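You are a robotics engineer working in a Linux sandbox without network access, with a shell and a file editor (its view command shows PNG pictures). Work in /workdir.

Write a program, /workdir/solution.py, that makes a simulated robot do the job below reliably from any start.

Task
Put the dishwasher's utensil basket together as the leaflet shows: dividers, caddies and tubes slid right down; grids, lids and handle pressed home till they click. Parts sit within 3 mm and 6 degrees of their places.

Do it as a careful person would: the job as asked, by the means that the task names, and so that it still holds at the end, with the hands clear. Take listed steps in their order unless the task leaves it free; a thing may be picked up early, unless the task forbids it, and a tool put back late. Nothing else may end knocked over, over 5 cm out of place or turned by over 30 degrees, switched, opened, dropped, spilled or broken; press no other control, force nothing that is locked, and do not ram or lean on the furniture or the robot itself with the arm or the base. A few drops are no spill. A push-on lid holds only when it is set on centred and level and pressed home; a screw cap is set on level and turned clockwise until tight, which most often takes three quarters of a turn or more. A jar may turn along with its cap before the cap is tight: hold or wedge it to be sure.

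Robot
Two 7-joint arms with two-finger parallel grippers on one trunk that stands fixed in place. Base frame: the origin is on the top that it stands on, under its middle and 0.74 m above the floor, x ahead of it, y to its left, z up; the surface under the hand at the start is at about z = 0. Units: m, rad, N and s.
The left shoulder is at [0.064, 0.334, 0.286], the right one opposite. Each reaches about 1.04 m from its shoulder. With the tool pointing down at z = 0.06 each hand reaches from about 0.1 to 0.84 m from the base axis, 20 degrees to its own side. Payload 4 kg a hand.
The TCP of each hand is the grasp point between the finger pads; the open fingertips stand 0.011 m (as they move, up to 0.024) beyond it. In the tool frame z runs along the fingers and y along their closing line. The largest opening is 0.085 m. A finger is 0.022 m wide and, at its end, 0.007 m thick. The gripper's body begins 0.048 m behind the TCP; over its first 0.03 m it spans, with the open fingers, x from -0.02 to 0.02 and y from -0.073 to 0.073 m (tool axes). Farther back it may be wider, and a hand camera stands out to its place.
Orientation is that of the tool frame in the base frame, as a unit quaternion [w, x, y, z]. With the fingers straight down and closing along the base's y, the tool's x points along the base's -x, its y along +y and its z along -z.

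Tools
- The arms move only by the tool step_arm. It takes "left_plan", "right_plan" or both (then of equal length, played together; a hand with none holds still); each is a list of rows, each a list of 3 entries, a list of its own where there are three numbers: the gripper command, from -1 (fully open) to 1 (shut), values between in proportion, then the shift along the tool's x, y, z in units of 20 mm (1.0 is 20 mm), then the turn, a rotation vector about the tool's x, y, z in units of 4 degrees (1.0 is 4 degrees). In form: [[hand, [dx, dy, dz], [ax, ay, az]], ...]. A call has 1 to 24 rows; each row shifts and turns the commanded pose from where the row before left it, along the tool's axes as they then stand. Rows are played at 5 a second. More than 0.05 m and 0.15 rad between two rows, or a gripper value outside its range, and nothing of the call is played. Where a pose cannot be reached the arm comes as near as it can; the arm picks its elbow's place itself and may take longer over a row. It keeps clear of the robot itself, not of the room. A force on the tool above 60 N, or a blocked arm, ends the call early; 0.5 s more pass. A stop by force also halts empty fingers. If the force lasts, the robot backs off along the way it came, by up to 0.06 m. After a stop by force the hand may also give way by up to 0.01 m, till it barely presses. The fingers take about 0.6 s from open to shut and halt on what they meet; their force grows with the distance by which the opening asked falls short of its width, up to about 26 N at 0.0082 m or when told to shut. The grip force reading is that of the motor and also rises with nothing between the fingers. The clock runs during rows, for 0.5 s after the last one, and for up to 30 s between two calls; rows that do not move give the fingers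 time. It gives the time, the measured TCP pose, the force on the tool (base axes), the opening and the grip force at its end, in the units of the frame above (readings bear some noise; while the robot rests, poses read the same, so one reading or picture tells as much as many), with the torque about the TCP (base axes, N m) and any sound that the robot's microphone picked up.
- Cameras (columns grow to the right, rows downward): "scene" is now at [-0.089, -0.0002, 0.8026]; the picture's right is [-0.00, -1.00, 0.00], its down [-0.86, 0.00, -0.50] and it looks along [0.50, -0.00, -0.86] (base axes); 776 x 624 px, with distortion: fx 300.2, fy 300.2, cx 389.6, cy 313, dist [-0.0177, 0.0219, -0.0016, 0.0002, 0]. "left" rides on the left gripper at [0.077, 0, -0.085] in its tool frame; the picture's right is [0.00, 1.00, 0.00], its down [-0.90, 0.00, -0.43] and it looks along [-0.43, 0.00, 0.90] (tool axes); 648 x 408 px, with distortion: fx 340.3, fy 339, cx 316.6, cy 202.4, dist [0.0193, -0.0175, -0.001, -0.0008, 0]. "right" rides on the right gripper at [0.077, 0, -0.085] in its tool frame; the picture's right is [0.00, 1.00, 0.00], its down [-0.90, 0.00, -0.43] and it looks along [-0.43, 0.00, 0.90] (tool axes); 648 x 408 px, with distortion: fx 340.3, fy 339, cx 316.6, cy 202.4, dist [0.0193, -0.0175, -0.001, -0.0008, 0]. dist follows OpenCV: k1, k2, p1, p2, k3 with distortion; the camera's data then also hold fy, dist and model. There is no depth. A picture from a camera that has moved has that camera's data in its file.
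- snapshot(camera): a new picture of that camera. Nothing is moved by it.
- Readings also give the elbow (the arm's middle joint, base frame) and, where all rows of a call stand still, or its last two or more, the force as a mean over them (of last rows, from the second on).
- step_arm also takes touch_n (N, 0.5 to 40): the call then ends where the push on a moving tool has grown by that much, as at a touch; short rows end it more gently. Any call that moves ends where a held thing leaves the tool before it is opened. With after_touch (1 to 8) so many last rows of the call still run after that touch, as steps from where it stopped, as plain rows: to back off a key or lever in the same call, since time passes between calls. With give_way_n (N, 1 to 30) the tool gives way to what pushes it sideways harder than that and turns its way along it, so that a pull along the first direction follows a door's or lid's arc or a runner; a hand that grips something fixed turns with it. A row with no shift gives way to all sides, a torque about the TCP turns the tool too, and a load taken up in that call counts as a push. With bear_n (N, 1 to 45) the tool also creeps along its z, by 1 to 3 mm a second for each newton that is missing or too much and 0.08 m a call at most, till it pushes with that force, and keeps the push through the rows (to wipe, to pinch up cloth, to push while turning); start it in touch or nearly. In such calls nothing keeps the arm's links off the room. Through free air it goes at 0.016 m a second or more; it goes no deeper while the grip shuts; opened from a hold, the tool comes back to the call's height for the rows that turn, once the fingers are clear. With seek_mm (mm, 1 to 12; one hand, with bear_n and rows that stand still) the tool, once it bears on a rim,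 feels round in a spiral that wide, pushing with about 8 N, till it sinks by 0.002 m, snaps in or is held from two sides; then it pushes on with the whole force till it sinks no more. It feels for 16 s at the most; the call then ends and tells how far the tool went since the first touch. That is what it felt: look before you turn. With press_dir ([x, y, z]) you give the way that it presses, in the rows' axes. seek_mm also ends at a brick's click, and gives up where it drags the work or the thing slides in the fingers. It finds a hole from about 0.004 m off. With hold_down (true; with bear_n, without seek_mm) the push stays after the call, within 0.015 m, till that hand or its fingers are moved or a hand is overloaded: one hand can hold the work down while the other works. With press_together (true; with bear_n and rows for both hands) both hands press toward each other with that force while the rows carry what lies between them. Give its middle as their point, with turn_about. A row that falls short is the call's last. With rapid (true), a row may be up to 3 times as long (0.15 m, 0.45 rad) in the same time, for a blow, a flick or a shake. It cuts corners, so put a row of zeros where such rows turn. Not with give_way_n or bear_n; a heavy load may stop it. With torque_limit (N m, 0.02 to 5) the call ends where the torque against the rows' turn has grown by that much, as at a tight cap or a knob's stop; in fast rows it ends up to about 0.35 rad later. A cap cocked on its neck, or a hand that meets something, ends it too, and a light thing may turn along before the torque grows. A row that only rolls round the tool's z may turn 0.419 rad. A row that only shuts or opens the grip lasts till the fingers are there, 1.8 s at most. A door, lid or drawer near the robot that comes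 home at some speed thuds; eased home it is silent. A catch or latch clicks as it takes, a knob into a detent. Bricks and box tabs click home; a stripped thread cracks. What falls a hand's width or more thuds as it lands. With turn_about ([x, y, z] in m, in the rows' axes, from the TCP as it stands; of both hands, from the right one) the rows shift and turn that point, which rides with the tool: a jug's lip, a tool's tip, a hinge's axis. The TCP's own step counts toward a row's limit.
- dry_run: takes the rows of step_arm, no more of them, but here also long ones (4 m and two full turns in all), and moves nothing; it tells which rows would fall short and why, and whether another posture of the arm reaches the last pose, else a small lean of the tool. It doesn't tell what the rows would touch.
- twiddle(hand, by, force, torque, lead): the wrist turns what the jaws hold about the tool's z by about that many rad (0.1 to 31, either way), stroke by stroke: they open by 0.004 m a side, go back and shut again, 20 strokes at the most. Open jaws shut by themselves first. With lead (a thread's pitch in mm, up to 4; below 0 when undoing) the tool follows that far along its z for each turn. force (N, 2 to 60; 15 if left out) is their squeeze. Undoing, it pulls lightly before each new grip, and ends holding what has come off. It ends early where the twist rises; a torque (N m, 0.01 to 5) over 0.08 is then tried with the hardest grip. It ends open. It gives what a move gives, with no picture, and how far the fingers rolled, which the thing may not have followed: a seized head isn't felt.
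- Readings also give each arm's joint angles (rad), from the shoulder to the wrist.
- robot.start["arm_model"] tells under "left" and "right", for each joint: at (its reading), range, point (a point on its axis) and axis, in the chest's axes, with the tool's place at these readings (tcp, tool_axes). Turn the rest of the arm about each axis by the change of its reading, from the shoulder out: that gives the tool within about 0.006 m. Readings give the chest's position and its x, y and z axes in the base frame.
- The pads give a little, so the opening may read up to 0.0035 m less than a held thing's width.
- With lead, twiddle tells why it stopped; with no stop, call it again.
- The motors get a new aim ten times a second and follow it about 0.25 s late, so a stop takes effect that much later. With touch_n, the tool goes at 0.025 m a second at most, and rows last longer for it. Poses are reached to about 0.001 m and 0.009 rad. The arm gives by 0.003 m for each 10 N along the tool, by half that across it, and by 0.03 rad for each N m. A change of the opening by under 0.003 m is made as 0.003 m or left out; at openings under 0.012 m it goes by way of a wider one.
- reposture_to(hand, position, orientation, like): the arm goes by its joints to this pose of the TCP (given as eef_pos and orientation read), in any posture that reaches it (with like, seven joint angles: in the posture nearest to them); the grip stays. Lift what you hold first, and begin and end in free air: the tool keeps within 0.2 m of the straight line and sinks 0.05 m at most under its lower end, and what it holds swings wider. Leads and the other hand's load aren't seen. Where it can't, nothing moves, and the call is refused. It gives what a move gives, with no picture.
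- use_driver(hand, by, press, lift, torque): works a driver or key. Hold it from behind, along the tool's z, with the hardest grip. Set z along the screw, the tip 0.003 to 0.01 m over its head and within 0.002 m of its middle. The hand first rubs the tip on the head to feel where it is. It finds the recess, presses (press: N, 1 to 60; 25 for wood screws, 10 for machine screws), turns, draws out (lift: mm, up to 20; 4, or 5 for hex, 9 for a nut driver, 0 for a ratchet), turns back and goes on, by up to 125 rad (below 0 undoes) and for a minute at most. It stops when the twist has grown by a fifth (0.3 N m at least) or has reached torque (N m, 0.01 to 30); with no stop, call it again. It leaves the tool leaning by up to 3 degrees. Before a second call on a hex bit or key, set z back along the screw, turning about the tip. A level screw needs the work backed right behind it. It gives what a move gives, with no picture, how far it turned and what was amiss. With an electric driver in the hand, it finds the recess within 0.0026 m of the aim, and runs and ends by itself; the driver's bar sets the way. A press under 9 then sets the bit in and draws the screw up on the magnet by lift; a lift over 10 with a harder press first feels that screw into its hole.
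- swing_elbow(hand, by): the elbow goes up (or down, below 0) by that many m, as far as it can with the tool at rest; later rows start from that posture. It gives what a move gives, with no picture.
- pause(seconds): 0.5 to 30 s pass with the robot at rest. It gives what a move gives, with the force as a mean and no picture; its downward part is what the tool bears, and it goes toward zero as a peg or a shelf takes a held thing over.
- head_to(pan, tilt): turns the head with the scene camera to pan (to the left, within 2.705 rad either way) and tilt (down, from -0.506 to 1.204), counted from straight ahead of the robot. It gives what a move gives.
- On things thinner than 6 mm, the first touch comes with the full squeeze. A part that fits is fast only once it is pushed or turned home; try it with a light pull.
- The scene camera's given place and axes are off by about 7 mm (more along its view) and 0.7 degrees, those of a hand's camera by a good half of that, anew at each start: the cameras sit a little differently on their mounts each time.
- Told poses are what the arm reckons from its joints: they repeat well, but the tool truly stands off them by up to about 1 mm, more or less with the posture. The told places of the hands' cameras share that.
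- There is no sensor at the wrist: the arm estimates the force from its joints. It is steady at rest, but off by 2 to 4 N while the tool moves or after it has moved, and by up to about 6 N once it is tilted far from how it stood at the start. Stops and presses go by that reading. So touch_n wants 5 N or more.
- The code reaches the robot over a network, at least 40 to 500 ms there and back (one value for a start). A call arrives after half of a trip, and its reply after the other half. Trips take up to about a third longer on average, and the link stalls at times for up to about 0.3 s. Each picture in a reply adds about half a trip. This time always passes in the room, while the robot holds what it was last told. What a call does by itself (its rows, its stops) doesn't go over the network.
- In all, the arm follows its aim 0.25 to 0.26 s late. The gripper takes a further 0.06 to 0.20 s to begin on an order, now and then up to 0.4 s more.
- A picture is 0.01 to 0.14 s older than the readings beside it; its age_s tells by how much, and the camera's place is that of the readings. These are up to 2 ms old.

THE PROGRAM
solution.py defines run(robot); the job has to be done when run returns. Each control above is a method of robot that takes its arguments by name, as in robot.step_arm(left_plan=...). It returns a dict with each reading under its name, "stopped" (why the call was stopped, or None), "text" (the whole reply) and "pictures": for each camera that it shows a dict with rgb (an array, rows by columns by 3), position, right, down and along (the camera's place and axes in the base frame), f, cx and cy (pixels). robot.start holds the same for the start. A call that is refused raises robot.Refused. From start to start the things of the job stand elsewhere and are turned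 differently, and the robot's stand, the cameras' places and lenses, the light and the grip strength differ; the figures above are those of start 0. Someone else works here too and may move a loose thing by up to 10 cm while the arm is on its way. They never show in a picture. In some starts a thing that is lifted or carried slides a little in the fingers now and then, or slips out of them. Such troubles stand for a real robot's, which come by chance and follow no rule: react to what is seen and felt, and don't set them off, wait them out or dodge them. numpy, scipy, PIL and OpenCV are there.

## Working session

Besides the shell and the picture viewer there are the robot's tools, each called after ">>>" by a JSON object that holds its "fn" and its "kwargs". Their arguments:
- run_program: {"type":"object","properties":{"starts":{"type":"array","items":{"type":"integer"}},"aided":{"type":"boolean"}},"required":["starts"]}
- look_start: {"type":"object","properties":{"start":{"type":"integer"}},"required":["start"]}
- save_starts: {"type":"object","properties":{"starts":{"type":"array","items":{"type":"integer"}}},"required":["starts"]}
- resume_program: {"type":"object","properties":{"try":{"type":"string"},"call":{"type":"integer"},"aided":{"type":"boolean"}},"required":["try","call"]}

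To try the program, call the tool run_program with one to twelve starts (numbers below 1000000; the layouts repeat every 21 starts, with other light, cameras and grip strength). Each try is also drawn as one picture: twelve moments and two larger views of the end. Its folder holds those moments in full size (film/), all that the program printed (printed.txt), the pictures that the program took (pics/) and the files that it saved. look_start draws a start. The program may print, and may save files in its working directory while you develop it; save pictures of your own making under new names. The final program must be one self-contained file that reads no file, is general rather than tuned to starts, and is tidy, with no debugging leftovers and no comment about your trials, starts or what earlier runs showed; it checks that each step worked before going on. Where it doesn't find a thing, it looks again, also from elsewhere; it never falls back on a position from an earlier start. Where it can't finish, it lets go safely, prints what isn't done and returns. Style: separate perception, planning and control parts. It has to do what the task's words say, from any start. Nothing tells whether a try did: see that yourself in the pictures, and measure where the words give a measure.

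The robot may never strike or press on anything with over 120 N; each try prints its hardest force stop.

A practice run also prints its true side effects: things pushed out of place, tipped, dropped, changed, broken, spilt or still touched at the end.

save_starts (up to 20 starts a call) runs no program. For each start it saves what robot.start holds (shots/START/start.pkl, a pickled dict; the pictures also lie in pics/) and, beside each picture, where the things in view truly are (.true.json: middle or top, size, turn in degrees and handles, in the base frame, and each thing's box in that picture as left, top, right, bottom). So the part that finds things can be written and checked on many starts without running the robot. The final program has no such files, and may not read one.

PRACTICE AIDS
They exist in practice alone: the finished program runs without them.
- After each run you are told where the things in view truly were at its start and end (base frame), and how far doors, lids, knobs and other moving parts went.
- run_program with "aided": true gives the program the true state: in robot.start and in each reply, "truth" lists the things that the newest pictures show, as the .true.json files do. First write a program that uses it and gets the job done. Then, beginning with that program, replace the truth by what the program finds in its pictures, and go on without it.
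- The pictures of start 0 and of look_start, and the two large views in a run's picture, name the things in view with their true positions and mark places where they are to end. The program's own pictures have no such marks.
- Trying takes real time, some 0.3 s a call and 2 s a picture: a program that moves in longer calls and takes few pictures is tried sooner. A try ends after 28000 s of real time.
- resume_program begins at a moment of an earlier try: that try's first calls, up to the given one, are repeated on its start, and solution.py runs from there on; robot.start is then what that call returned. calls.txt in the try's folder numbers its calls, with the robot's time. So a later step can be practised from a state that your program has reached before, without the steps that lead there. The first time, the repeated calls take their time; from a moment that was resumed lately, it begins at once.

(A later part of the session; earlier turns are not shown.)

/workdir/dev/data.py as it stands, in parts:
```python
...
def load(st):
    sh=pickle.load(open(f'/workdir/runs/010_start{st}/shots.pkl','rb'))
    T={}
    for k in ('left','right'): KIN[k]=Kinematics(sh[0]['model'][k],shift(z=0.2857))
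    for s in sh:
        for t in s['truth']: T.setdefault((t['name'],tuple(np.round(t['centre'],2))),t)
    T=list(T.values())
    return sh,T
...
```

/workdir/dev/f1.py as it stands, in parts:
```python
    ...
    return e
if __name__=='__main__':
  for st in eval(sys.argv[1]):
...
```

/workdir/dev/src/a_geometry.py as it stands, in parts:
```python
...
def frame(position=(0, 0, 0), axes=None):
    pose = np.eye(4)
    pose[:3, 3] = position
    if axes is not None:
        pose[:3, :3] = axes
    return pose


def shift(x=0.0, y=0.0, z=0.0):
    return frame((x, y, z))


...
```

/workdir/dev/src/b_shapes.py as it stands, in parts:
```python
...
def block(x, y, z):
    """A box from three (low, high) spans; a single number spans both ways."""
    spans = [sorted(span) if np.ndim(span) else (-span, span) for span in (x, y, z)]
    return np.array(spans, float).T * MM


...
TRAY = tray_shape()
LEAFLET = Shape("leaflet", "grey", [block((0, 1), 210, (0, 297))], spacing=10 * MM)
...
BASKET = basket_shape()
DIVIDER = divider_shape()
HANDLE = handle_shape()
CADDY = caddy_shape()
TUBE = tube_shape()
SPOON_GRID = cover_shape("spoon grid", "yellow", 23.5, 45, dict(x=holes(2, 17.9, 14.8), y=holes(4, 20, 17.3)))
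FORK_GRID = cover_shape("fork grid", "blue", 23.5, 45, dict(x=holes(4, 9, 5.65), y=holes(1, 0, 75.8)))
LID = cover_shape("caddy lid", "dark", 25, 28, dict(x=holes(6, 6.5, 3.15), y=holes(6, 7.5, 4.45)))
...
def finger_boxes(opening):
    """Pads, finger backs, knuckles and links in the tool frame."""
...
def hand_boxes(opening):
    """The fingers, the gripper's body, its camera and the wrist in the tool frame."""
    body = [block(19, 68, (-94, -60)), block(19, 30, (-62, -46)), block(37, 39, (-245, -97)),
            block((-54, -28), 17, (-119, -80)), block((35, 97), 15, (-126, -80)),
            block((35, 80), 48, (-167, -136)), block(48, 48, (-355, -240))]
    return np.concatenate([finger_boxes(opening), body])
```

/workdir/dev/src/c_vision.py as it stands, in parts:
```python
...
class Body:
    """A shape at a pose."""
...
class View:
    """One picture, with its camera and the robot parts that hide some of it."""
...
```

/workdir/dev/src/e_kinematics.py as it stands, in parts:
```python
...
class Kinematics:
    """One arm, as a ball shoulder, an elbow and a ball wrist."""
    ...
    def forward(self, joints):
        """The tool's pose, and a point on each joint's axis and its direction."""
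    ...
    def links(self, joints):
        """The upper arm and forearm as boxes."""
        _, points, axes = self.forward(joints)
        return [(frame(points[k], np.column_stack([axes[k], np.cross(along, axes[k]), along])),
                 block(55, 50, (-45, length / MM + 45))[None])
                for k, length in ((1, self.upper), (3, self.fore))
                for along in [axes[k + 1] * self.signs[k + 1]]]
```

```bash
cd /workdir/dev; cat src/g_arm.py exp/log.py lg.sh build.py
```

```text
from f_planning import *  #DEV


# ======================================================================
# Control: one arm
# ======================================================================

WIDEST = 85 * MM
TOUCH = 8.0


class Trouble(Exception):
    """A step didn't work; the job looks again and tries anew."""


class Slipped(Trouble):
    """The part has left the fingers."""


class Arm:
    def __init__(self, robot, readings, name):
        self.robot, self.readings, self.name = robot, readings, name
        chest = frame(readings["chest position"], np.transpose(readings["chest axes"]))
        self.kinematics = Kinematics(readings["arm_model"][name], chest)
        self.load, self.held = None, None       # the body in the fingers, and its pose in the tool frame
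        self.command, self.clicked = -1.0, False
        self.mount, self.camera = np.eye(4), np.eye(4)
        told = self.picture().told
        self.aim, self.camera = self.pose, inverse(self.pose) @ told

    def read(self, key):
        return np.array(self.readings[f"{self.name}_{key}"])

    @property
    def pose(self):
        return frame(self.read("eef_pos"), Rotation.from_quat(np.roll(self.read("orientation"), -1)).as_matrix())

    @property
    def joints(self):
        return self.read("joint angles")

    @property
    def opening(self):
        return float(self.read("opening"))

    def call(self, control, **arguments):
        """Runs one of the robot's controls; tells why it stopped short, or None."""
        reply = getattr(self.robot, control)(**arguments)
        self.readings.update(reply)
        self.clicked |= any(sound in str(reply.get("heard")) for sound in ("snap", "click"))
        note_reply(self, control, arguments, reply)  #LOG
        if reply["stopped"]:
            self.aim = self.pose
        if self.load and self.opening < 0.4 * HANDLING[self.load.shape].width:
            raise Slipped(f"the {self.load.shape.name} slipped out of the {self.name} hand")
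        return reply["stopped"]

    def play(self, rows, **options):
        return self.call("step_arm", **{f"{self.name}_plan": rows}, **options)

    def move(self, *goals, stride=25 * MM, **options):
        """Goes straight from goal to goal; tells why it stopped short, or None."""
        poses = [self.aim]
        for goal in goals:
            start = poses[-1]
            distance, angle = gap_between(start, goal)
            count = int(max(distance, angle * 0.2) / stride - 1e-6) + 1
            poses += [blend(start, goal, (k + 1) / count) for k in range(count)]
        steps = [inverse(before) @ after for before, after in zip(poses, poses[1:])]
        rows = [[self.command, (step[:3, 3] / 0.02).tolist(), (rotation_vector(step) / (4 * DEG)).tolist()]
                for step in steps]
        for first in range(0, len(rows), 24):
            self.aim = poses[min(first + 24, len(rows))]
            stopped = self.play(rows[first:first + 24], **options)
            if stopped:
                return stopped
        return None

    def feel(self, *goals, stride=5 * MM, touch=TOUCH):
        """Like move, but slowly and only up to a touch."""
        return self.move(*goals, stride=stride, touch_n=touch)

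    def rise(self, height, **options):
        return self.move(shift(z=height) @ self.aim, **options)

    def swing(self, goal, joints):
        """Goes by the joints to the goal; tells why it stopped short, or None."""
        orientation = np.roll(Rotation.from_matrix(goal[:3, :3]).as_quat(), 1)
        start, self.aim = self.aim, goal
        try:
            return self.call("reposture_to", hand=self.name, position=goal[:3, 3].tolist(),
                             orientation=orientation.tolist(), like=joints.tolist())
        except self.robot.Refused as refusal:
            note("refused", refusal)  #LOG
            self.aim = start
            return str(refusal)

    def grip(self, opening):
        self.command = float(np.clip(1 - 2 * opening / WIDEST, -1, 1))
        self.play([[self.command, [0, 0, 0], [0, 0, 0]]] * 3)

    def release(self, opening):
        self.load = None
        self.grip(opening)

    def press(self, limit=32.0):
        """Pushes down, from a touch, till a click or that force; then eases off again."""
        start, depth = self.aim, 0.0
        while not self.clicked and abs(self.read("ft_force")[2]) < limit and depth < 24 * MM:
            depth += 2 * MM
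            self.rise(-2 * MM, stride=1 * MM)
        self.move(shift(z=2 * MM) @ start, stride=4 * MM)

    def picture(self):
        self.call("pause", seconds=0.5)
        reply = self.robot.snapshot(camera=self.name)
        view = View(reply["pictures"][self.name], self.mount)
        view.tool = view.told @ inverse(self.camera)
        note_picture(self, reply, view)  #LOG
        return view


# ======================================================================
# Control: getting about and looking
# ======================================================================

class Pilot:
    def __init__(self, planner):
        self.planner = planner

    def travel(self, arm, goal):
        """Takes the hand up, across and down to the goal."""
        planner = self.planner
        distance, angle = gap_between(arm.aim, goal)
        if distance < 0.05 and angle < 0.25 and planner.goes_straight(arm, goal):
            self.feel_to(arm, goal)
            return
        above = self.swing_over(arm, goal)
        if above is None:
            self.swing_over(arm, planner.halfway(arm, goal))
            above = self.swing_over(arm, goal)
        if above is None:
            raise Trouble(f"the {arm.name} arm finds no way to its goal")
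        self.feel_to(arm, goal)

    def swing_over(self, arm, goal):
        for height in HEIGHTS:
            lifted = self.planner.raised(arm, arm.aim, height, arm.joints)
            if lifted is not arm.aim:
                arm.move(lifted)
            above = self.planner.raised(arm, goal, height)
            joints = self.planner.swing(arm, above)
            if joints is not None and not arm.swing(above, joints):
                return above
        return None

    @staticmethod
    def feel_to(arm, goal):
        for _ in range(2):
            if np.allclose(arm.aim, goal) or not arm.feel(goal, touch=10.0):
                break
        distance, angle = gap_between(arm.pose, goal)
        if distance > 5 * MM or angle > 3 * DEG:
            arm.rise(20 * MM)
            raise Trouble(f"the {arm.name} hand was held up on its way")

    def park(self, arm):
        pose = self.planner.park_pose(arm)
        if gap_between(arm.aim, pose)[0] > 0.01:
            self.travel(arm, pose)

    def picture(self, arm):
        """A picture from where the hand is, with the robot's own parts marked as hiding."""
        view, other = arm.picture(), self.planner.other(arm)
        view.blinds = [(view.tool, finger_boxes(arm.opening)), (other.pose, hand_boxes(other.opening))]
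        for each in self.planner.arms:
            base = base_solid(each)
            view.blinds += [*each.kinematics.links(each.joints), (base.pose, base.boxes)]
        return view

    def picture_from(self, arm, pose):
        self.travel(arm, pose)
        return self.picture(arm)
import pickle, time, traceback
SH = []; TRUTH = {}; STATE = dict(t=0.0, calls=0)
LOGF = None
NAMES = {'divider': 'basket divider', 'handle': 'basket handle', 'caddy lid': 'caddy lid', 'tube': 'chopstick tube', 'fork grid': 'fork grid', 'spoon grid': 'spoon grid', 'caddy': 'side caddy', 'basket': 'utensil basket'}
def tw(a, b):
    t = twist_between(a, b); return np.round(np.r_[t[:3] / MM, t[3:] / DEG], 1)
def note(*a):
    global LOGF
    if LOGF is None: LOGF = open('log.txt', 'w')
    print(f"{STATE['t']:6.1f} c{STATE['calls']} p{len(SH) - 1}", *a, file=LOGF, flush=True)
def note_reply(arm, control, arguments, reply):
    STATE['t'] = reply.get('time_s', STATE['t']); STATE['calls'] += 1
    if reply.get('heard'): note('   heard', reply['heard'])
    s = reply['stopped']
    if s and not s.startswith('touch'): note('   stopped', control, s[:160], arm.read('ft_force'))
    elif not s and hasattr(arm, 'aim'):
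        d, a = gap_between(arm.aim, arm.pose)
        if (d > 3 * MM or a > 1.5 * DEG) and abs(arm.read('ft_force')[2]) < 6: note('   short', arm.name, control, tw(arm.aim, arm.pose), np.round(arm.joints, 2), reply['text'][:0])
def note_picture(arm, reply, view):
    STATE['calls'] += 1
    d = dict(reply['pictures'][arm.name]); d['rgb'] = cv2.imencode('.png', d['rgb'])[1]
    d.update(cam=arm.name, truth=reply.get('truth'), tool=view.tool, opening=arm.opening, mount=arm.mount, held=arm.held if arm.load else None, load=arm.load and arm.load.shape.name,
             joints={k: arm.readings[k + '_joint angles'] for k in ('left', 'right')}, openings={k: arm.readings[k + '_opening'] for k in ('left', 'right')},
             world=[(b.shape.name, b.pose) for b in STATE['job'].world.things] if 'job' in STATE else [], t=STATE['t'])
    SH.append(d)
    if reply.get('truth'): STATE['truth'] = reply['truth']
def off_truth(body):
    c = [t for t in STATE.get('truth', []) if t['name'] == NAMES.get(body.shape.name)]
    if not c: return ''
    t = min(c, key=lambda t: np.linalg.norm(t['centre'] - body.middle))
    y = wrap(heading(body.pose) - t['yaw'] * DEG) / DEG
    if body.shape not in (BASKET, CADDY, TUBE): y = (y + 90) % 180 - 90
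    return f"truth{np.round(np.r_[(body.middle - t['centre']) / MM, y], 1).tolist()} tilt {t['tilt']}"
def note_world(world):
    note('world', ' '.join(f"{b.shape.name}({b.middle[0]/MM:.0f},{b.middle[1]/MM:.0f},{b.middle[2]/MM:.0f}|{heading(b.pose)/DEG:.0f})" for b in world.things))
def note_way(way):
    note('==', way.part.shape.name, way.arm.name, 'from', np.round(way.part.middle, 3), 'to', np.round(way.goal[:3, 3], 3), round(heading(way.goal) / DEG), 'seat' if way.seat else 'STOPOVER', 'lean', round(np.degrees(np.arccos(min(1, -way.grip[2, 2])))), 'cost', round(way.cost, 1))
def run(robot):
    np.set_printoptions(suppress=True, linewidth=200)
    t0 = time.process_time()
    try:
        STATE['job'] = Job(robot); STATE['job'].run()
    except Exception:
        note(traceback.format_exc()); print(traceback.format_exc()[-400:])
    finally:
        note('cpu', round(time.process_time() - t0))
        pickle.dump(dict(shots=SH, model=robot.start['arm_model']), open('shots.pkl', 'wb'))
#!/bin/bash
# lg.sh run start : compact log
sed -e 's/  */ /g' -e 's/\[ /[/g' -e 's/ \]/]/g' -e 's/\.\([] ]\)/\1/g' -e 's/-0\([] ]\)/0\1/g' /workdir/runs/$1_start$2/log.txt | grep -v "stopped step_arm stopped in row.*touch" | cut -c1-${3:-230}
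"""build.py [extra files]: concatenates src/*.py into solution.py; with extras the #LOG lines are kept"""
import sys,glob,re
files=sorted(glob.glob('/workdir/dev/src/*.py'))+sys.argv[1:]
drop=('#DEV',) if sys.argv[1:] else ('#DEV','#LOG')
parts=[''.join(l for l in open(f) if not l.rstrip().endswith(drop)).strip('\n') for f in files]
open('/workdir/solution.py','w').write('\n\n\n'.join(parts)+'\n')
print(sum(p.count('\n') for p in parts),'lines')
```

```bash
cd /workdir/dev; cat src/h_job.py
```

```text
from g_arm import *  #DEV


# ======================================================================
# Control: finding out where things are
# ======================================================================

WORK_AREA = np.array([[0.0, -0.62], [0.6, 0.8]])
SURVEY = {"left": ((0.62, -90), (0.40, -90), (0.18, -90), (0.36, 90)),
          "right": ((-0.46, 90), (-0.24, 90), (-0.02, 90), (-0.15, -90))}


class Scout:
    def __init__(self, world, planner, pilot):
        self.world, self.planner, self.pilot = world, planner, pilot

    def sweep(self, x=0.34):
        """Pictures of the whole table, by hand."""
        views = {}
        for arm in self.planner.arms:
            self.pilot.park(self.planner.other(arm))
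            poses = [shift(x, y, 0.32) @ turn(z=yaw * DEG) @ DOWN for y, yaw in SURVEY[arm.name]]
            views[arm] = [self.pilot.picture_from(arm, pose) for pose in poses if self.planner.reachable(arm, pose)]
        return views

    def first_look(self):
        for x in (0.34, 0.42, 0.28):
            views = self.sweep(x)
            found = find(sum(views.values(), []), BASKET, [], WORK_AREA, 1, spread=STANDING, view_spread=UNCALIBRATED)
            if found:
                break
        else:
            raise Trouble("the basket is nowhere to be seen")
        self.world.basket, self.world.things = found[0], found
        close = [view for arm in self.planner.arms[::-1] for view in self.calibrate_camera(arm, views[arm])]
        turn_basket_right([view for view in close if view.from_side], self.world.basket)
        note("basket", MATCH)  #LOG
        self.take_stock(sum(views.values(), close))
        self.planner.unknown = []

    def calibrate_camera(self, arm, earlier):
        """Finds the error of the camera's mount from views of the basket, and gives those views."""
        self.pilot.park(self.planner.other(arm))
        basket = self.world.basket
        front = heading(basket.pose) + np.pi / 2 * np.sign(np.sin(heading(basket.pose)))
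        for farther in (0, 0.03, 0.06):
            poses = [(look_pose(arm, basket.middle, front + turned * DEG, elevation * DEG, distance + farther), turned)
                     for turned, elevation, distance in ((0, 48, 0.33), (90, 58, 0.3), (180, 82, 0.27), (270, 58, 0.3))]
            poses = [(pose, turned) for pose, turned in poses if self.planner.reachable(arm, pose)]
            poses.sort(key=lambda item: arm.kinematics.solve(item[0])[6])
            views = [self.pilot.picture_from(arm, pose) for pose, _ in poses]
            for view, (_, turned) in zip(views, poses):
                view.from_side = turned == 0
            mount = calibrate(views, basket) if len(views) > 2 else None
            note("mount", arm.name, len(views), mount is not None and tw(np.eye(4), mount))  #LOG
            if mount is not None:
                arm.mount = mount
                for view in earlier:
                    view.pose = view.told @ mount
                return views
        raise Trouble(f"the {arm.name} camera doesn't make out the basket")

    def missing(self, shape):
        wanted = {LEAFLET: 1, TRAY: 2}.get(shape) or sum(seat.shape is shape for seat in self.world.seats)
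        return wanted - sum(body.shape is shape for body in self.world.things)

    def take_stock(self, views, area=WORK_AREA):
        """Adds the things that these views show and that are not known yet."""
        things = self.world.things
        if self.missing(LEAFLET):
            things += find(views, LEAFLET, things, area + ((0.3, 0), (0.2, 0)), 1, LEAFLET_LEAN, range(-40, 41, 5))
        for shape in (CADDY, TUBE, SPOON_GRID, FORK_GRID, TRAY, LID, DIVIDER, HANDLE):
            trays = self.world.loose(TRAY) if shape in (DIVIDER, HANDLE) else []
            for where in [*(area_around(tray.middle, 0.16) for tray in trays), area]:
                if self.missing(shape):
                    things += find(views, shape, things, where, self.missing(shape))
        note_world(self.world)  #LOG

    def views_of(self, point, count=2, distance=0.3):
        """Pictures of a place from several sides, by the hand that is best placed."""
        arms = sorted(self.planner.arms, key=lambda arm: abs(np.linalg.norm((point - arm.kinematics.shoulder)[:2]) - 0.4))
        for arm in [arm for arm in arms if not arm.load and not self.planner.other(arm).load]:
            poses = [look_pose(arm, point, azimuth * DEG, 65 * DEG, distance) for azimuth in (0, 135, 270, 45, 180, 315, 90, 225)]
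            poses = [pose for pose in poses if self.planner.reachable(arm, pose, parked=True)][:count]
            if poses:
                self.pilot.park(self.planner.other(arm))
                arm.grip(WIDEST)
                return [self.pilot.picture_from(arm, pose) for pose in poses]
        return []

    def look_for(self, shape, near=None):
        """Looks around the place where a part was lost, then over the whole table."""
        if near is not None:
            self.take_stock(self.views_of(near * (1, 1, 0), 3, 0.36), area_around(near, 0.2))
        for x in (0.34, 0.42):
            if not self.world.loose(shape):
                self.take_stock(sum(self.sweep(x).values(), []))

    def follow_basket(self):
        """Finds the basket again when it isn't where it was."""
        world = self.world
        views = self.views_of(world.basket.middle, 3, 0.34)
        poses = [world.basket.pose @ turn(z=yaw * DEG) for yaw in range(-45, 46, 5)]
        others = [body for body in world.things if body not in world.assembly]
        body, merit = locate(views, BASKET, poses, 0.11, others, spread=STANDING)
        note("follow basket", merit, tw(world.basket.pose, body.pose))  #LOG
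        if merit > 0.8 * SURE:
            world.shift_assembly(body.pose @ inverse(world.basket.pose))


# ======================================================================
# Control: handling the parts
# ======================================================================

class BasketMoved(Trouble):
    pass


class Fitter:
    def __init__(self, world, planner, pilot):
        self.world, self.planner, self.pilot = world, planner, pilot

    def pick(self, way):
        """Takes hold of the part where a last look shows it."""
        arm, part, shape = way.arm, way.part, way.part.shape
        self.pilot.park(self.planner.other(arm))
        part.pose = part.pose @ way.flip
        clearance = shift(z=shape.bounds[1, 2] - HANDLING[shape].depth + 30 * MM)
        arm.grip(open_width(shape))
        views = []
        for _ in range(3):
            views.append(self.pilot.picture_from(arm, clearance @ part.pose @ way.grip))
            distance, angle = self.see_part(views, part)
            if distance > 12 * MM or angle > 12 * DEG:
                raise Trouble(f"the {shape.name} isn't as it was")
            if distance < 2.5 * MM and angle < 3 * DEG:
                break
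        goal = part.pose @ way.grip
        arm.feel(clearance @ goal, goal)
        if gap_between(arm.pose, goal)[0] > 4 * MM:
            arm.rise(clearance[2, 3])
            raise Trouble(f"the fingers met something beside the {shape.name}")
        arm.grip(0)
        note("gripped", arm.opening, tw(goal, arm.pose))  #LOG
        if abs(arm.opening - HANDLING[shape].width) > max(0.6 * min(HANDLING[shape].width, 6 * MM), 0):
            arm.grip(open_width(shape))
            arm.rise(clearance[2, 3])
            raise Trouble(f"the fingers didn't close on the {shape.name}")
        arm.load, arm.held = part, inverse(way.grip)
        arm.rise(20 * MM, stride=7 * MM)

    def see_part(self, views, part):
        """Updates a loose part's pose and tells by how much; forgets the part if it is gone."""
        others = [body for body in self.world.things if body is not part]
        poses = [part.pose @ turn(z=yaw * DEG) for yaw in range(-12, 13, 4)]
        body, merit = locate(views, part.shape, poses, 12 * MM, others)
        if HANDLING[part.shape].railed and merit > 0.7 * SURE:
            body, merit = check_turn(views, body, others)
        note("see", part.shape.name, round(merit, 2), tw(part.pose, body.pose), off_truth(body))  #LOG
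        if merit < SURE + 0.1:
            self.world.things.remove(part)
            raise Gone(part)
        change = gap_between(part.pose, body.pose)
        part.pose = body.pose
        return change

    def look_at_work(self, arm, seat, watcher):
        """Sees the held part and its host in the same pictures."""
        world, part, host = self.world, arm.load, self.world.host(seat)
        views = [self.pilot.picture(each) for each in (arm, watcher) if each]
        tool = views[0].tool
        merit = see_in_hand(views, part, arm.held, world.things)
        hosts = [host] if seat.on else [host, *(s.part for s in world.seats if s.part and s.shape in (SPOON_GRID, FORK_GRID))]
        before, host_play = [body.pose for body in hosts], Play(host.pose, STANDING)
        fit(views, {part: Play(tool, in_hand_spread(part)), **{body: host_play for body in hosts}}, world.things,
            [(0.4 * MM,) * 3 + (0.002,) * 3, (0.8 * MM,) * 3 + (0.003,) * 3][:len(views)], reaches=(3, 3, 2, 1.5))
        host_share = agreement(views, host, world.things)[0]
        note("work", np.round([merit, host_share], 2), "held", tw(arm.held, inverse(tool) @ part.pose), "host", tw(before[0], host.pose))  #LOG
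        if not seat.on:
            for body, pose in zip(hosts, before):
                body.pose = pose
            world.shift_assembly(host_play.motion())
        if merit < 0.8 * SURE:
            raise Trouble(f"the {part.shape.name} isn't seen in the hand")
        arm.held = inverse(tool) @ part.pose
        if host_share < SURE:
            raise BasketMoved("the basket isn't where it was")

    def line_up(self, arm, seat, wanted, watcher):
        """Brings the held part to the wanted pose, which is given in its host's frame."""
        part, handling = arm.load, HANDLING[arm.load.shape]
        key, host = frame(handling.key), self.world.host(seat)
        for _ in range(6):
            self.look_at_work(arm, seat, watcher)
            miss = twist_between(part.pose @ key, host.pose @ wanted @ key)
            note("  miss", tw(wanted @ key, inverse(host.pose) @ part.pose @ key))  #LOG
            turned = np.abs(miss[3:]).max() > (0.6 if handling.plate else 1.2) * DEG
            if not turned and np.abs(miss[:2]).max() < 0.62 * MM and abs(miss[2]) < 1.2 * MM:
                break
            arm.feel(host.pose @ wanted @ inverse(part.pose) @ arm.aim if turned else frame(miss[:3].round(3)) @ arm.aim)

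    def put_in(self, way):
        """Lines the held part up with its seat, slides it down and presses it home; gives the watching arm."""
        arm, seat, handling = way.arm, way.seat, HANDLING[way.part.shape]
        host, key, mouth = self.world.host(seat), frame(handling.key), handling.mouth

        def place(height, along=0.0, tilt=0.0, out=0.0):
            return shift(z=height) @ way.goal @ key @ shift(out, along) @ turn(x=-tilt) @ inverse(key)

        corner_first = (-1.3 * MM, 4 * DEG) if handling.plate else (0.0, 0.0)
        ready = place(mouth + 5 * MM, *corner_first)
        high = place(HEIGHTS[0] - (host.pose @ way.goal)[2, 3], *corner_first)
        self.pilot.travel(arm, host.pose @ high @ inverse(arm.held))
        watcher = None
        for attempt in range(5):
            self.look_at_work(arm, seat, None)
            aside = place(0, out=4 * MM * handling.railed) @ inverse(place(0))
            arm.feel(*(host.pose @ aside @ pose @ inverse(arm.held) for pose in (high, ready)[attempt > 0:]))
            if not watcher and (handling.watched or attempt > 1):
                watcher = self.post_watcher(arm, host.pose @ ready @ key)
            self.line_up(arm, seat, ready, watcher)
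            base = inverse(host.pose @ ready) @ arm.aim
            if handling.plate:
                entry = [place(mouth - 1.5 * MM, *corner_first), place(mouth - 4 * MM, 0.7 * MM, 4 * DEG),
                         place(mouth - 8 * MM, 1.2 * MM, 4 * DEG), place(mouth - 9 * MM, 0.8 * MM)]
            else:
                entry = [place(mouth - 5 * MM)]
            lined_up, arm.clicked = arm.aim, False
            stopped = arm.feel(*(host.pose @ pose @ base for pose in entry), stride=1 * MM)
            note("  entry", stopped and stopped[:30], tw(way.goal, inverse(host.pose) @ arm.pose @ arm.held))  #LOG
            if not stopped and self.slide_down(arm, host.pose @ way.goal, mouth):
                if handling.clicks:
                    arm.press()
                    note("  pressed", arm.clicked)  #LOG
                return watcher
            arm.move(shift(z=(lined_up - arm.aim)[2, 3] + 4 * MM) @ arm.aim, stride=5 * MM)
        raise Trouble(f"the {way.part.shape.name} doesn't go in")

    def post_watcher(self, arm, key_pose):
        watcher = self.planner.other(arm)
        pose = self.planner.watch_pose(watcher, apply(key_pose, lattice_of(8 * MM, 8 * MM, 8 * MM, 8 * MM)))
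        if pose is None:
            return None
        watcher.grip(WIDEST)
        self.pilot.travel(watcher, pose)
        return watcher

    @staticmethod
    def slide_down(arm, seat_pose, mouth):
        """Lowers the part till it stands on something; tells whether it has gone in."""
        def height():
            return (arm.pose @ arm.held @ frame(HANDLING[arm.load.shape].key) - seat_pose)[2, 3] - HANDLING[arm.load.shape].key[2]

        for _ in range(3):
            if height() < 12 * MM or not arm.feel(shift(z=8 * MM - height()) @ arm.aim, stride=4 * MM):
                arm.feel(shift(z=-10 * MM - height()) @ arm.aim, stride=1 * MM)
            note("  down", round(height() / MM, 1), arm.read("ft_force"))  #LOG
            if height() < 3.5 * MM:
                return True
            if height() > mouth - 15 * MM:
                return False
        return True

    def let_go(self, arm):
        """Opens the fingers and lifts them off the part."""
        part, handling = arm.load, HANDLING[arm.load.shape]
        part.pose = arm.pose @ arm.held
        arm.release(handling.width + 10 * MM)
        arm.rise(part.shape.bounds[1, 2] - handling.depth + 35 * MM, stride=12 * MM)

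    def set_down(self, arm, goal):
        """Stands the held part on the table."""
        view = self.pilot.picture_from(arm, shift(z=30 * MM) @ goal @ inverse(arm.held))
        if see_in_hand([view], arm.load, arm.held, self.world.things) > 0.8 * SURE:
            arm.held = inverse(view.tool) @ arm.load.pose
        arm.feel(*(shift(z=height) @ goal @ inverse(arm.held) for height in (20 * MM, -8 * MM)), stride=2 * MM)
        arm.rise(2 * MM)
        self.let_go(arm)

    def offset_from_seat(self, way, cameras):
        """How far the part stands from its seat (a twist in the seat's frame), or None if it isn't seen there."""
        world, part, host = self.world, way.part, self.world.host(way.seat)
        views = [self.pilot.picture(arm) for arm in cameras]
        before, others = host.pose, [body for body in world.things if body is not part]
        part.pose = host.pose @ way.goal
        shifts = lattice_of(1.5 * MM, 3 * MM, 3 * MM, 7.5 * MM) + UP * 6 * MM
        part.pose = frame(shifts[search(views, part, [part.pose], shifts, 1.5 * MM, others)[0].argmax()]) @ part.pose
        fit(views, {part: Play(frame(part.middle), (2 * MM,) * 3 + (0.02,) * 3), host: Play(host.pose, STANDING)},
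            others, [CALIBRATED] * len(views), reaches=(3, 3, 2, 1.5))
        merit, relative = quality(views, part, others), inverse(host.pose) @ part.pose
        host.pose, part.pose = before, before @ relative
        middle = frame(part.shape.middle)
        offset = twist_between(middle, inverse(way.goal) @ relative @ middle)
        note("  seat", round(merit, 2), np.round(np.r_[offset[:3] / MM, offset[3:] / DEG], 1), off_truth(part))  #LOG
        return offset if merit > 0.8 * SURE else None

    def press_on(self, way):
        """Presses on the top of a part with the shut fingers."""
        arm, shape = way.arm, way.part.shape
        start = arm.aim
        top = apply(way.part.pose, (-23.5 * MM * (shape is CADDY), 0, shape.bounds[1, 2]))
        touching = frame(top, start[:3, :3]) @ shift(z=-fingertip(0))
        arm.grip(0)
        arm.clicked = False
        arm.feel(shift(z=15 * MM) @ touching, shift(z=-15 * MM) @ touching, stride=2 * MM)
        arm.press(32.0 if HANDLING[shape].clicks else 15.0)
        arm.move(start)

    def mount(self, way):
        """Takes a part to its seat and makes sure that it is home."""
        arm, handling = way.arm, HANDLING[way.part.shape]
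        self.pick(way)
        cameras = [arm, *filter(None, [self.put_in(way)])]
        self.let_go(arm)
        for presses_left in (2, 1, 0):
            offset = self.offset_from_seat(way, cameras)
            if offset is None:
                self.world.things.remove(way.part)
                raise Gone(way.part)
            if np.linalg.norm(offset[:2]) > 3 * MM or np.linalg.norm(offset[3:]) > 6 * DEG:
                break
            if offset[2] < 2 * MM and (arm.clicked or not handling.clicks or not presses_left):
                way.seat.part = way.part
                if handling.clicks:
                    way.part.pose = self.world.host(way.seat).pose @ way.goal
                return
            if presses_left:
                self.press_on(way)
        raise Trouble(f"the {way.part.shape.name} doesn't sit right")

    def slide_basket(self, goal):
        world, way = self.world, self.planner.basket_slide(goal)
        if way is None:
            raise Trouble("no hand can take hold of the basket")
        arm, grip = way
        note("slide basket", arm.name, tw(world.basket.pose, goal))  #LOG
        self.pilot.park(self.planner.other(arm))
        arm.grip(24 * MM)
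        self.see_basket([self.pilot.picture_from(arm, shift(z=55 * MM) @ world.basket.pose @ grip)])
        if arm.feel(shift(z=40 * MM) @ world.basket.pose @ grip, world.basket.pose @ grip):
            arm.rise(55 * MM)
            raise Trouble("the fingers met the basket")
        arm.grip(0)
        start = arm.pose
        arm.feel(goal @ grip, touch=12.0)
        motion = arm.pose @ inverse(start) @ world.basket.pose
        arm.grip(20 * MM)
        world.shift_assembly(frame(motion[:3, 3] * (1, 1, 0)) @ turn(z=heading(motion)) @ inverse(world.basket.pose))
        arm.rise(55 * MM, stride=12 * MM)
        self.see_basket([self.pilot.picture(arm)])

    def see_basket(self, views):
        world = self.world
        poses = [world.basket.pose @ turn(z=yaw * DEG) for yaw in range(-6, 7, 2)]
        others = [body for body in world.things if body is not world.basket]
        body, merit = locate(views, BASKET, poses, 10 * MM, others, spread=STANDING)
        note("see basket", round(merit, 2), tw(world.basket.pose, body.pose), off_truth(body))  #LOG
        if merit < SURE:
            raise BasketMoved("the basket isn't where it was")
        world.shift_assembly(body.pose @ inverse(world.basket.pose))


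class Gone(Trouble):
    def __init__(self, part):
        super().__init__(f"the {part.shape.name} isn't where it was")
        self.place = part.middle


# ======================================================================
# The job
# ======================================================================

class Job:
    def __init__(self, robot):
        readings = dict(robot.start)
        self.arms = [Arm(robot, readings, name) for name in ("left", "right")]
        self.world = World()
        self.planner = Planner(self.world, self.arms)
        self.pilot = Pilot(self.planner)
        self.scout = Scout(self.world, self.planner, self.pilot)
        self.fitter = Fitter(self.world, self.planner, self.pilot)

    def run(self):
        try:
            self.scout.first_look()
            for step in self.world.steps:
                self.do_step(step)
        except Trouble as trouble:
            print("Stopped:", trouble)
        self.finish()

    def do_step(self, step):
        shape, lost_at = step[0].shape, None
        for _ in range(10):
            seats = [seat for seat in step if not seat.part]
            if not seats:
                return
            try:
                self.empty_hands()
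                if lost_at is not None or not self.world.loose(shape):
                    near, lost_at = lost_at, None
                    self.scout.look_for(shape, near)
                self.make_room()
                self.fill_one(seats)
            except Trouble as trouble:
                note("TROUBLE", trouble)  #LOG
                if isinstance(trouble, Slipped):
                    arm = next(arm for arm in self.arms if arm.load)
                    lost_at = apply(arm.pose @ arm.held, arm.load.shape.middle)
                    self.world.things.remove(arm.load)
                    arm.release(WIDEST)
                elif isinstance(trouble, Gone):
                    lost_at = trouble.place
                elif isinstance(trouble, BasketMoved):
                    self.empty_hands()
                    self.scout.follow_basket()
        if not all(seat.part for seat in step):
            raise Trouble(f"a {shape.name} could not be put in")

    def make_room(self):
        goal = self.planner.basket_spot()
        if goal is not None:
            self.fitter.slide_basket(goal)

    def fill_one(self, seats):
        parts = self.world.loose(seats[0].shape)
        if not parts:
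            raise Trouble(f"no {seats[0].shape.name} is to be seen")
        ways = [way for part in parts for way in self.planner.transfers(part, seats)[:1]]
        if ways:
            way = min(ways, key=lambda way: way.cost)
            note_way(way)  #LOG
            self.fitter.mount(way)
            return
        way = None if HANDLING[parts[0].shape].plate else self.planner.stopover(parts[0], seats)
        if way is None:
            raise Trouble(f"the {parts[0].shape.name} is out of reach")
        note_way(way)  #LOG
        self.fitter.pick(way)
        self.fitter.set_down(way.arm, way.goal)

    def empty_hands(self):
        """Stands whatever is still held on a free spot."""
        for arm in self.arms:
            if arm.load:
                self.pilot.park(self.planner.other(arm))
                spot = next(self.planner.free_spots(arm.load.shape, []))
                self.fitter.set_down(arm, frame(spot) @ turn(z=heading(arm.pose @ arm.held)))

    def finish(self):
        for tidy in (self.empty_hands, *(lambda arm=arm: self.pilot.park(arm) for arm in self.arms)):
            try:
                tidy()
            except Trouble as trouble:
                print("While clearing the hands:", trouble)
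        left = [seat.shape.name for seat in self.world.seats if not seat.part]
        print("Not done: " + ", ".join(left) if left else "The basket is put together.")


def run(robot):
    Job(robot).run()
```

```bash
cd /workdir; ls runs/011_start1 runs/011_start1/film | head -40; cat dev/dv.py dev/data.py; dev/lg.sh 011 1 200 | grep -v "stopped" | tail -60
```

```text
runs/011_start1:
calls.txt
film
film.png
log.txt
pics
printed.txt
shots.pkl
solution.py

runs/011_start1/film:
00_0s.png
01_43s.png
02_94s.png
03_120s.png
04_181s.png
05_257s.png
06_320s.png
07_448s.png
08_555s.png
09_691s.png
10_966s.png
11_1039s.png
import sys,pickle,time; sys.path.insert(0,'/workdir/dev/src')
from d_finding import *
from PIL import Image
from meas import sheet, rect
np.set_printoptions(suppress=True,linewidth=160,precision=2)
def quatR(q): return Rotation.from_quat([q[1],q[2],q[3],q[0]]).as_matrix()
def tool(s): return frame(s['eef_pos'],quatR(s['orientation']))
def blinds0(s): return [(tool(s),finger_boxes(s['opening']))]
def draw(view,bodies,others=(),sc=3,crop=True,main_only=False,reach=2):
    im=cv2.resize(view.rgb,None,fx=sc,fy=sc,interpolation=cv2.INTER_CUBIC); allp=[]
    for b in bodies:
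        e=Edges(view,b,[*others,*bodies],main_only,most=3000); o=e.match(reach); allp.append(e.pixels)
        for p,n,d in zip(e.pixels,e.across,o):
            t=n[::-1]*(1,-1)*0.8
            col=(0,0,255) if np.isnan(d) else (0,255,0) if abs(d)<0.6 else (255,0,0)
            cv2.line(im,tuple(np.round(((p-t+.5)*sc-.5)*16).astype(int)),tuple(np.round(((p+t+.5)*sc-.5)*16).astype(int)),col,1,cv2.LINE_AA,4)
    allp=np.concatenate(allp) if allp else []
    if crop and len(allp):
        lo=np.maximum((allp.min(0)-12)*sc,0).astype(int); hi=((allp.max(0)+12)*sc).astype(int); im=im[lo[1]:hi[1],lo[0]:hi[0]]
    return np.ascontiguousarray(im[::-1,::-1])
def tw(a,b): 
    t=twist_between(a,b); return np.r_[t[:3]/MM,t[3:]/DEG]
from dv import *
from e_kinematics import *
KIN={}
import json,glob
SHAPES={'basket divider':DIVIDER,'basket handle':HANDLE,'caddy lid':LID,'chopstick tube':TUBE,'fork grid':FORK_GRID,'spoon grid':SPOON_GRID,'side caddy':CADDY,'utensil basket':BASKET}
STARTS=[1,2,4,7,9,10,12,13,15,17]
def true_pose(t):
    s=SHAPES[t['name']]
    return frame(t['centre'])@turn(z=t['yaw']*DEG)@frame(-s.middle)
def load(st):
    sh=pickle.load(open(f'/workdir/runs/010_start{st}/shots.pkl','rb'))
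    T={}
    for k in ('left','right'): KIN[k]=Kinematics(sh[0]['model'][k],shift(z=0.2857))
    for s in sh:
        for t in s['truth']: T.setdefault((t['name'],tuple(np.round(t['centre'],2))),t)
    T=list(T.values())
    return sh,T
def bodies(T): return [Body(SHAPES[t['name']],true_pose(t)) for t in T if t['name'] in SHAPES]
def view_of(s,mount=np.eye(4)):
    v=View(s,mount)
    if 'tool' in s: v.tool=s['tool']; v.blinds.append((s['tool'],finger_boxes(s['opening'])))
    if 'joints' in s:
        for k,q in s['joints'].items():
            v.blinds+=KIN[k].links(np.array(q))+[(frame(KIN[k].shoulder*(1,1,0)),block(50,50,(0,300))[None])]
            if k!=s['cam']: v.blinds.append((KIN[k].forward(np.array(q))[0],hand_boxes(.085)))
    return v
 520.7 c258 p59 miss [-1.1 -1 0.3 -0.2 0 0.1]
 523.4 c261 p60 work [0.8 0.85] held [-0.1 0 -0.2 0 -0.2 0] host [0.2 -0.1 0 0 0 0]
 523.4 c261 p60 miss [-0.1 -0.6 0.3 -0.1 -0.2 0.1]
 526.6 c262 p60 entry None [0.7 0.8 3.2 -0.1 -0.2 0.2]
 529.0 c263 p60 down 1.3 [0.6 -2.7 1.2]
 534.2 c268 p60 heard snap
 535.5 c269 p60 pressed True
 539.7 c273 p61 seat 0.74 [0.1 0.2 0.2 0.2 0 0] truth[0.6, -0.0, 0.6, 0.3] tilt 0
 539.7 c273 p61 == caddy left from [0.276 0.484 0.039] to [0.135 0 0] 0 seat lean 0 cost 0.4
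 555.8 c279 p62 see caddy 0.78 [0.7 0.8 0.2 0.2 -0.2 -0.1] truth[-0.8, 1.0, 0.0, 0.2] tilt 0
 561.0 c281 p62 gripped 0.0559 [-0.1 -0.2 1.3 -0.3 0.2 0]
 578.2 c288 p63 work [0.76 0.55] held [0.2 0.8 0.9 0 0.3 0.1] host [-0.4 1.4 0 0 0 0.3]
 583.9 c291 p64 work [0.75 0.38] held [-0.2 0 0 0 -0.1 0] host [-0.1 -0.3 0 0 0 -0.1]
 583.9 c291 p64 TROUBLE the basket isn't where it was
 635.4 c311 p68 follow basket 0.2621057956408667 [148.6 160.4 -0.1 0 0 -5.1]
 635.4 c311 p68 == caddy left from [0.3 0.033 0.037] to [0.135 0 0] 0 seat lean 0 cost 0.0
 652.5 c316 p69 see caddy 0.74 [-1.3 -0.4 -2.1 0 0 0.1] truth[-0.9, 1.0, -0.0, 0.5] tilt 0
 657.8 c318 p69 gripped 0.0559 [-0.4 0.3 -0.2 0 -0.1 0.1]
 664.3 c323 p70 work [0.77 0.75] held [-1.2 0.9 -0.2 0 0 -0.2] host [-0.1 0.1 0 0 0 0]
 669.9 c326 p71 work [0.75 0.78] held [0.1 -0.1 -0.1 0.1 0 0] host [0.1 0.1 -0.1 0 0 0.1]
 669.9 c326 p71 miss [3.1 -1.8 0.8 -0.1 0.1 -0.2]
 672.6 c329 p72 work [0.74 0.75] held [-0.3 0.1 -0.2 0 -0.1 0] host [0 -0.6 -0.1 0 0 0]
 672.6 c329 p72 miss [0 0.2 -0.2 -0.1 -0.1 -0.2]
 676.0 c330 p72 entry None [0.2 1.5 51.9 0 0 -0.2]
 682.4 c332 p72 down -0.0 [1.2 -2.4 -0.1]
 686.6 c336 p73 seat 0.73 [-1.2 0.4 1.2 0.1 -0.1 -0.1] truth[-0.1, 2.6, 1.6, 0.4] tilt 0
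 686.6 c336 p73 == caddy left from [0.245 0.329 0.039] to [0.3 0.03 0] 0 STOPOVER lean 22 cost 5.1
 700.3 c343 p74 see caddy 0.77 [0.7 0.9 0.7 0.2 0 0.2] truth[-0.5, 0.9, 0.8, 0.2] tilt 0
 705.5 c345 p74 gripped 0.0559 [0.5 -0.4 0.1 0 0.1 -0.2]
 727.6 c355 p75 == caddy left from [0.296 0.03 0.037] to [-0.135 0 0] 180 seat lean 0 cost 0.0
 745.4 c361 p76 see caddy 0.8 [-2.1 1.4 -2 0.1 0.2 0] truth[0.2, 1.2, -0.0, -0.1] tilt 0
 748.0 c364 p77 see caddy 0.81 [0 0 0.1 0 0 0] truth[0.2, 1.2, 0.1, -0.0] tilt 0
 753.6 c366 p77 gripped 0.0559 [0 -0.2 0.3 0 -0.1 -0.2]
 761.5 c371 p78 work [0.79 0.8] held [-0.2 0.9 -0.1 -0.1 0.2 -0.2] host [0.7 0.9 -0.2 0 0 0.1]
 767.1 c374 p79 work [0.76 0.01] held [0.1 0 -0.8 0 0 0] host [0.4 0.9 -0.7 0 0 0.1]
 767.1 c374 p79 TROUBLE the basket isn't where it was
 816.7 c394 p83 follow basket 0.2711285456925194 [148.6 137.9 0 0 0 -5.3]
 816.7 c394 p83 == caddy left from [0.3 0.027 0.037] to [-0.135 0 0] 180 seat lean 0 cost 0.0
 826.9 c399 p84 see caddy 0.74 [0.7 3.2 -2.3 -0.1 0.1 0.2] truth[0.3, 0.9, -0.1, 0.1] tilt 0
 829.5 c402 p85 see caddy 0.75 [0 -0.1 0.1 0 0 0] truth[0.3, 0.8, 0.0, 0.1] tilt 0
 835.1 c404 p85 gripped 0.0559 [-0.4 0 0.2 0.1 0 0.2]
 841.5 c409 p86 work [0.78 0] held [0.3 0.8 -0.5 0.1 0.1 0.1] host [0 2 -0.3 0 0 0.1]
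 841.5 c409 p86 TROUBLE the basket isn't where it was
 893.9 c430 p90 follow basket 0.2216187985651394 [137.3 142.7 0 0 0 10.6]
 893.9 c430 p90 == caddy left from [0.299 0.027 0.037] to [-0.135 0 0] 180 seat lean 0 cost 0.0
 903.3 c435 p91 see caddy 0.74 [1 0.9 -2 0 0.2 0.1] truth[0.5, 1.6, -0.0, -0.3] tilt 0
 908.7 c437 p91 gripped 0.0559 [0.1 -0.1 0 0 0.1 -0.2]
 915.1 c442 p92 work [0.78 0.28] held [0.6 0.7 -2.3 0.2 0 -0.1] host [0 4.4 -1.6 0 0 0.1]
 915.1 c442 p92 TROUBLE the basket isn't where it was
 916.9 c443 p92 short left step_arm [-0.2 -0.1 4.8 0.1 0 0.3] [0.29 0.31 -0.06 1.63 0.02 1.21 1.24] 
 967.2 c463 p96 follow basket 0.2617628534765575 [143.3 81.9 -0.1 0 0 0.4]
 967.2 c463 p96 == caddy left from [0.3 0.026 0.037] to [-0.135 0 0] 180 seat lean 0 cost 0.0
 976.8 c468 p97 see caddy 0.74 [1.1 3.5 -2.1 0.2 0.3 0.1] truth[-0.2, 1.3, 0.0, 0.3] tilt 0
 979.3 c471 p98 see caddy 0.76 [-0.1 -0.1 0.1 0 0 0] truth[-0.2, 1.2, 0.1, 0.3] tilt 0
 984.7 c473 p98 gripped 0.0559 [-0.3 -0.3 0.5 -0.3 0.1 -0.1]
 991.7 c478 p99 work [0.8 0.15] held [0.2 0.2 -1.4 0.4 -0.2 0] host [1.3 0.2 -2.2 0 0 0.5]
 991.7 c478 p99 TROUBLE the basket isn't where it was
 993.6 c479 p99 short left step_arm [-0.1 0.5 24.2 -0.2 0 -0.3] [0.09 0.29 -0.38 1.36 0.1 1.52 1.16] 
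 994.7 c480 p99 short left step_arm [-0.1 0.4 36.2 0 0.1 -0.3] [0.1 0.29 -0.38 1.22 0.1 1.66 1.16] 
1038.8 c500 p100 cpu 76
```

```bash
cd /workdir/dev; cat > sh.py <<'EOF'
"""helpers for the run shots"""
from dv import *
from f_planning import *
import glob
BYNAME={s.name:s for s in (BASKET,DIVIDER,HANDLE,CADDY,TUBE,SPOON_GRID,FORK_GRID,LID,TRAY,LEAFLET)}
KIN={}
def loadrun(run,st):
    d=pickle.load(open(f'/workdir/runs/{run:03d}_start{st}/shots.pkl','rb'))
    for k in ('left','right'): KIN[k]=Kinematics(d['model'][k],shift(z=0.2857))
    return d['shots']
def view_of(s,mount=None):
    s=dict(s); s['rgb']=cv2.imdecode(s['rgb'],1)
    v=View(s,s['mount'] if mount is None else mount); v.tool=s['tool']; v.blinds.append((s['tool'],finger_boxes(s['opening'])))
    for k,q in s['joints'].items():
        v.blinds+=KIN[k].links(np.array(q))+[(frame(KIN[k].shoulder*(1,1,0)),block(46,46,(0,335))[None])]
        if k!=s['cam']: v.blinds.append((KIN[k].forward(np.array(q))[0],hand_boxes(s['openings'][k])))
    return v
def world_of(s): return [Body(BYNAME[n],p.copy()) for n,p in s['world']]
def save(ims,name='/tmp/o.png',cols=2):
    h=max(i.shape[0] for i in ims); w=max(i.shape[1] for i in ims)
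    rows=-(-len(ims)//cols); out=np.zeros((rows*h,min(cols,len(ims))*w,3),np.uint8)
    for k,i in enumerate(ims): out[k//cols*h:k//cols*h+i.shape[0],k%cols*w:k%cols*w+i.shape[1]]=i
    Image.fromarray(out).save(name)
if __name__=='__main__':
    sh=loadrun(int(sys.argv[1]),int(sys.argv[2])); ims=[]
    for k in eval(sys.argv[3]):
        im=np.ascontiguousarray(cv2.imdecode(sh[k]['rgb'],1)[::-1,::-1]); cv2.putText(im,f"p{k} {sh[k]['cam']} {sh[k]['t']:.0f}s",(5,20),0,0.6,(255,0,0),2); ims.append(im)
    save(ims,cols=int(sys.argv[4]) if len(sys.argv)>4 else 2)
EOF
python3 sh.py 11 1 "[63,64,71,78,79,86]"
```

```text
(no output)
```

View /tmp/o.png

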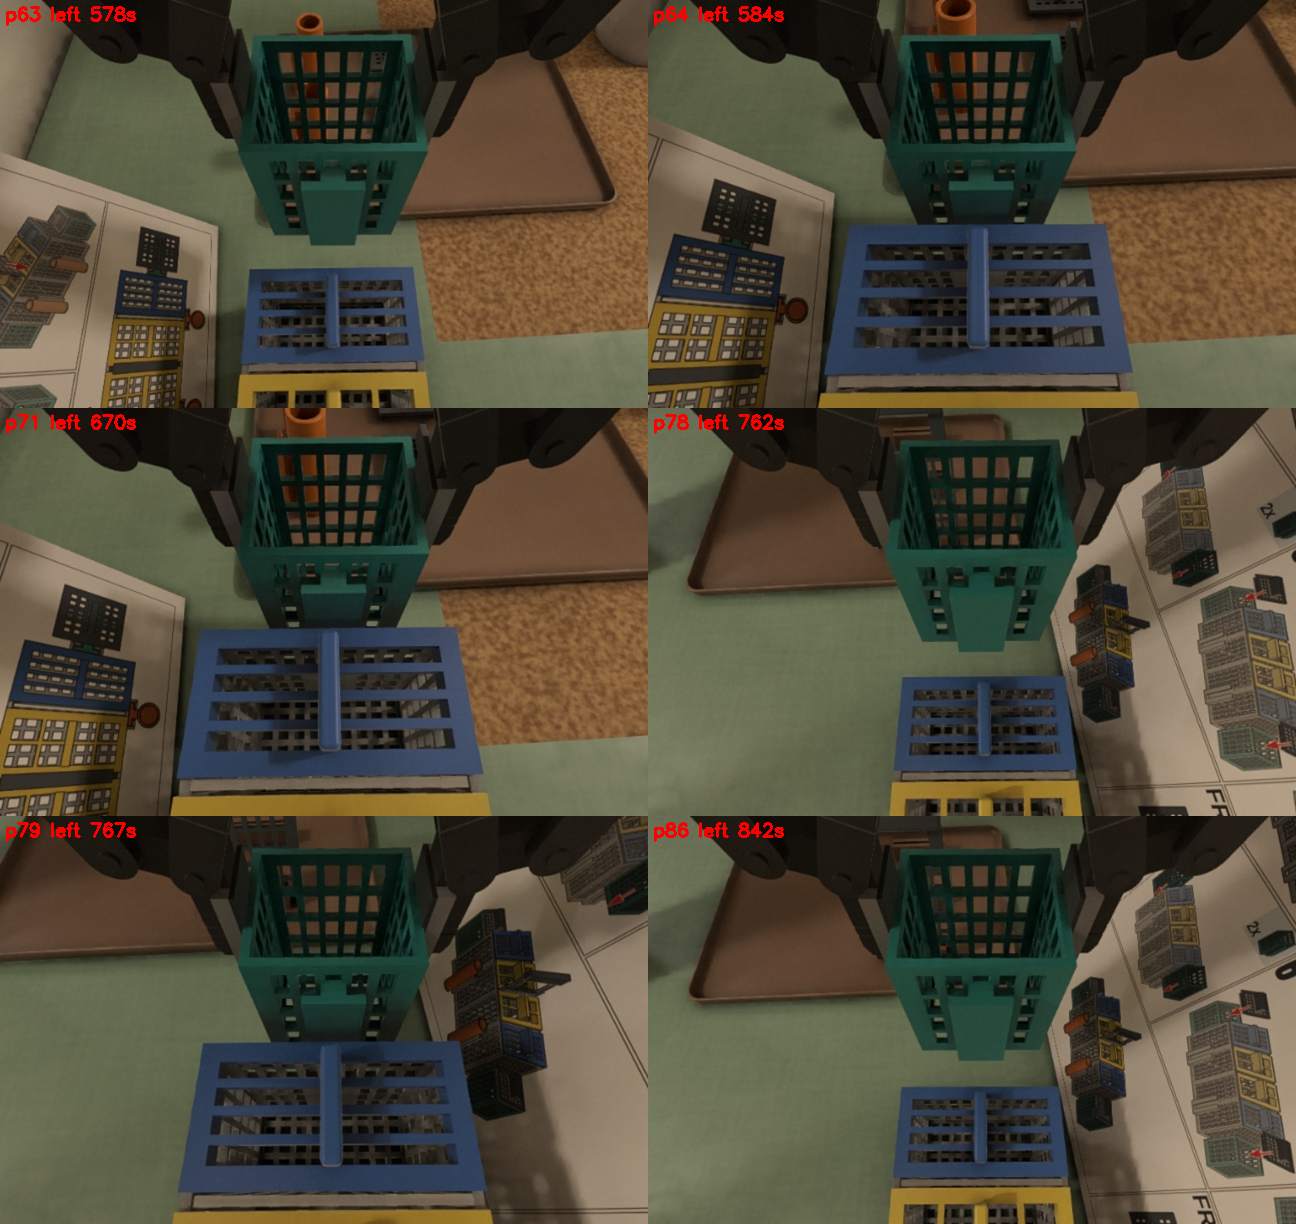

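```bash
cd /workdir/dev; python3 sh.py 11 1 "[2,3,4,5,6,7]"; python3 -c "
from sh import *
sh=loadrun(11,1)
seen={}
for s in sh[:12]:
    for t in s['truth'] or []: seen[(t['name'],tuple(np.round(t['centre'],2)))]=t
for k,t in seen.items(): print(t['name'],np.round(t['centre'],3),np.round(t.get('size'),3),t['yaw'],t['tilt'])
"
```

```text
utensil basket [0.45 0.06 0.05] [0.22 0.1  0.1 ] -92.0 0
basket divider [0.4  0.47 0.05] [0.   0.08 0.1 ] -90.0 0
side caddy [0.28 0.48 0.04] [0.06 0.06 0.07] -168.0 0
chopstick tube [ 0.46 -0.19  0.04] [0.03 0.02 0.08] -180.0 0
basket divider [0.4  0.4  0.05] [0.   0.08 0.1 ] -90.0 0
side caddy [0.25 0.33 0.04] [0.06 0.06 0.07] 176.0 0
chopstick tube [ 0.46 -0.27  0.04] [0.03 0.02 0.08] -180.0 0
caddy lid [ 0.36 -0.23  0.02] [0.05 0.06 0.03] -90.0 0
fork grid [ 0.24 -0.15  0.02] [0.05 0.09 0.03] -90.0 0
spoon grid [ 0.15 -0.25  0.01] [0.05 0.09 0.03] 175.0 0
caddy lid [ 0.36 -0.31  0.02] [0.05 0.06 0.03] -90.0 0
fork grid [ 0.24 -0.31  0.02] [0.05 0.09 0.03] -90.0 0
spoon grid [ 0.37 -0.15  0.02] [0.05 0.09 0.03] -90.0 0
basket handle [0.4  0.32 0.08] [0.01 0.08 0.16] -90.0 1
utensil basket leaflet [0.63 0.1  0.13] [0.42 0.19 0.27] -87.0 0
grid tray [ 0.34 -0.23  0.01] [0.24 0.32 0.01] -90.0 0Traceback (most recent call last):
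  File "<string>", line 7, in <module>
    for k,t in seen.items(): print(t['name'],np.round(t['centre'],3),np.round(t.get('size'),3),t['yaw'],t['tilt'])
                                                                     ~~~~~~~~^^^^^^^^^^^^^^^^^
    return _wrapfunc(a, 'round', decimals=decimals, out=out)
    return _wrapit(obj, method, *args, **kwds)
    result = getattr(arr, method)(*args, **kwds)
TypeError: unsupported operand type(s) for *: 'NoneType' and 'float'
```

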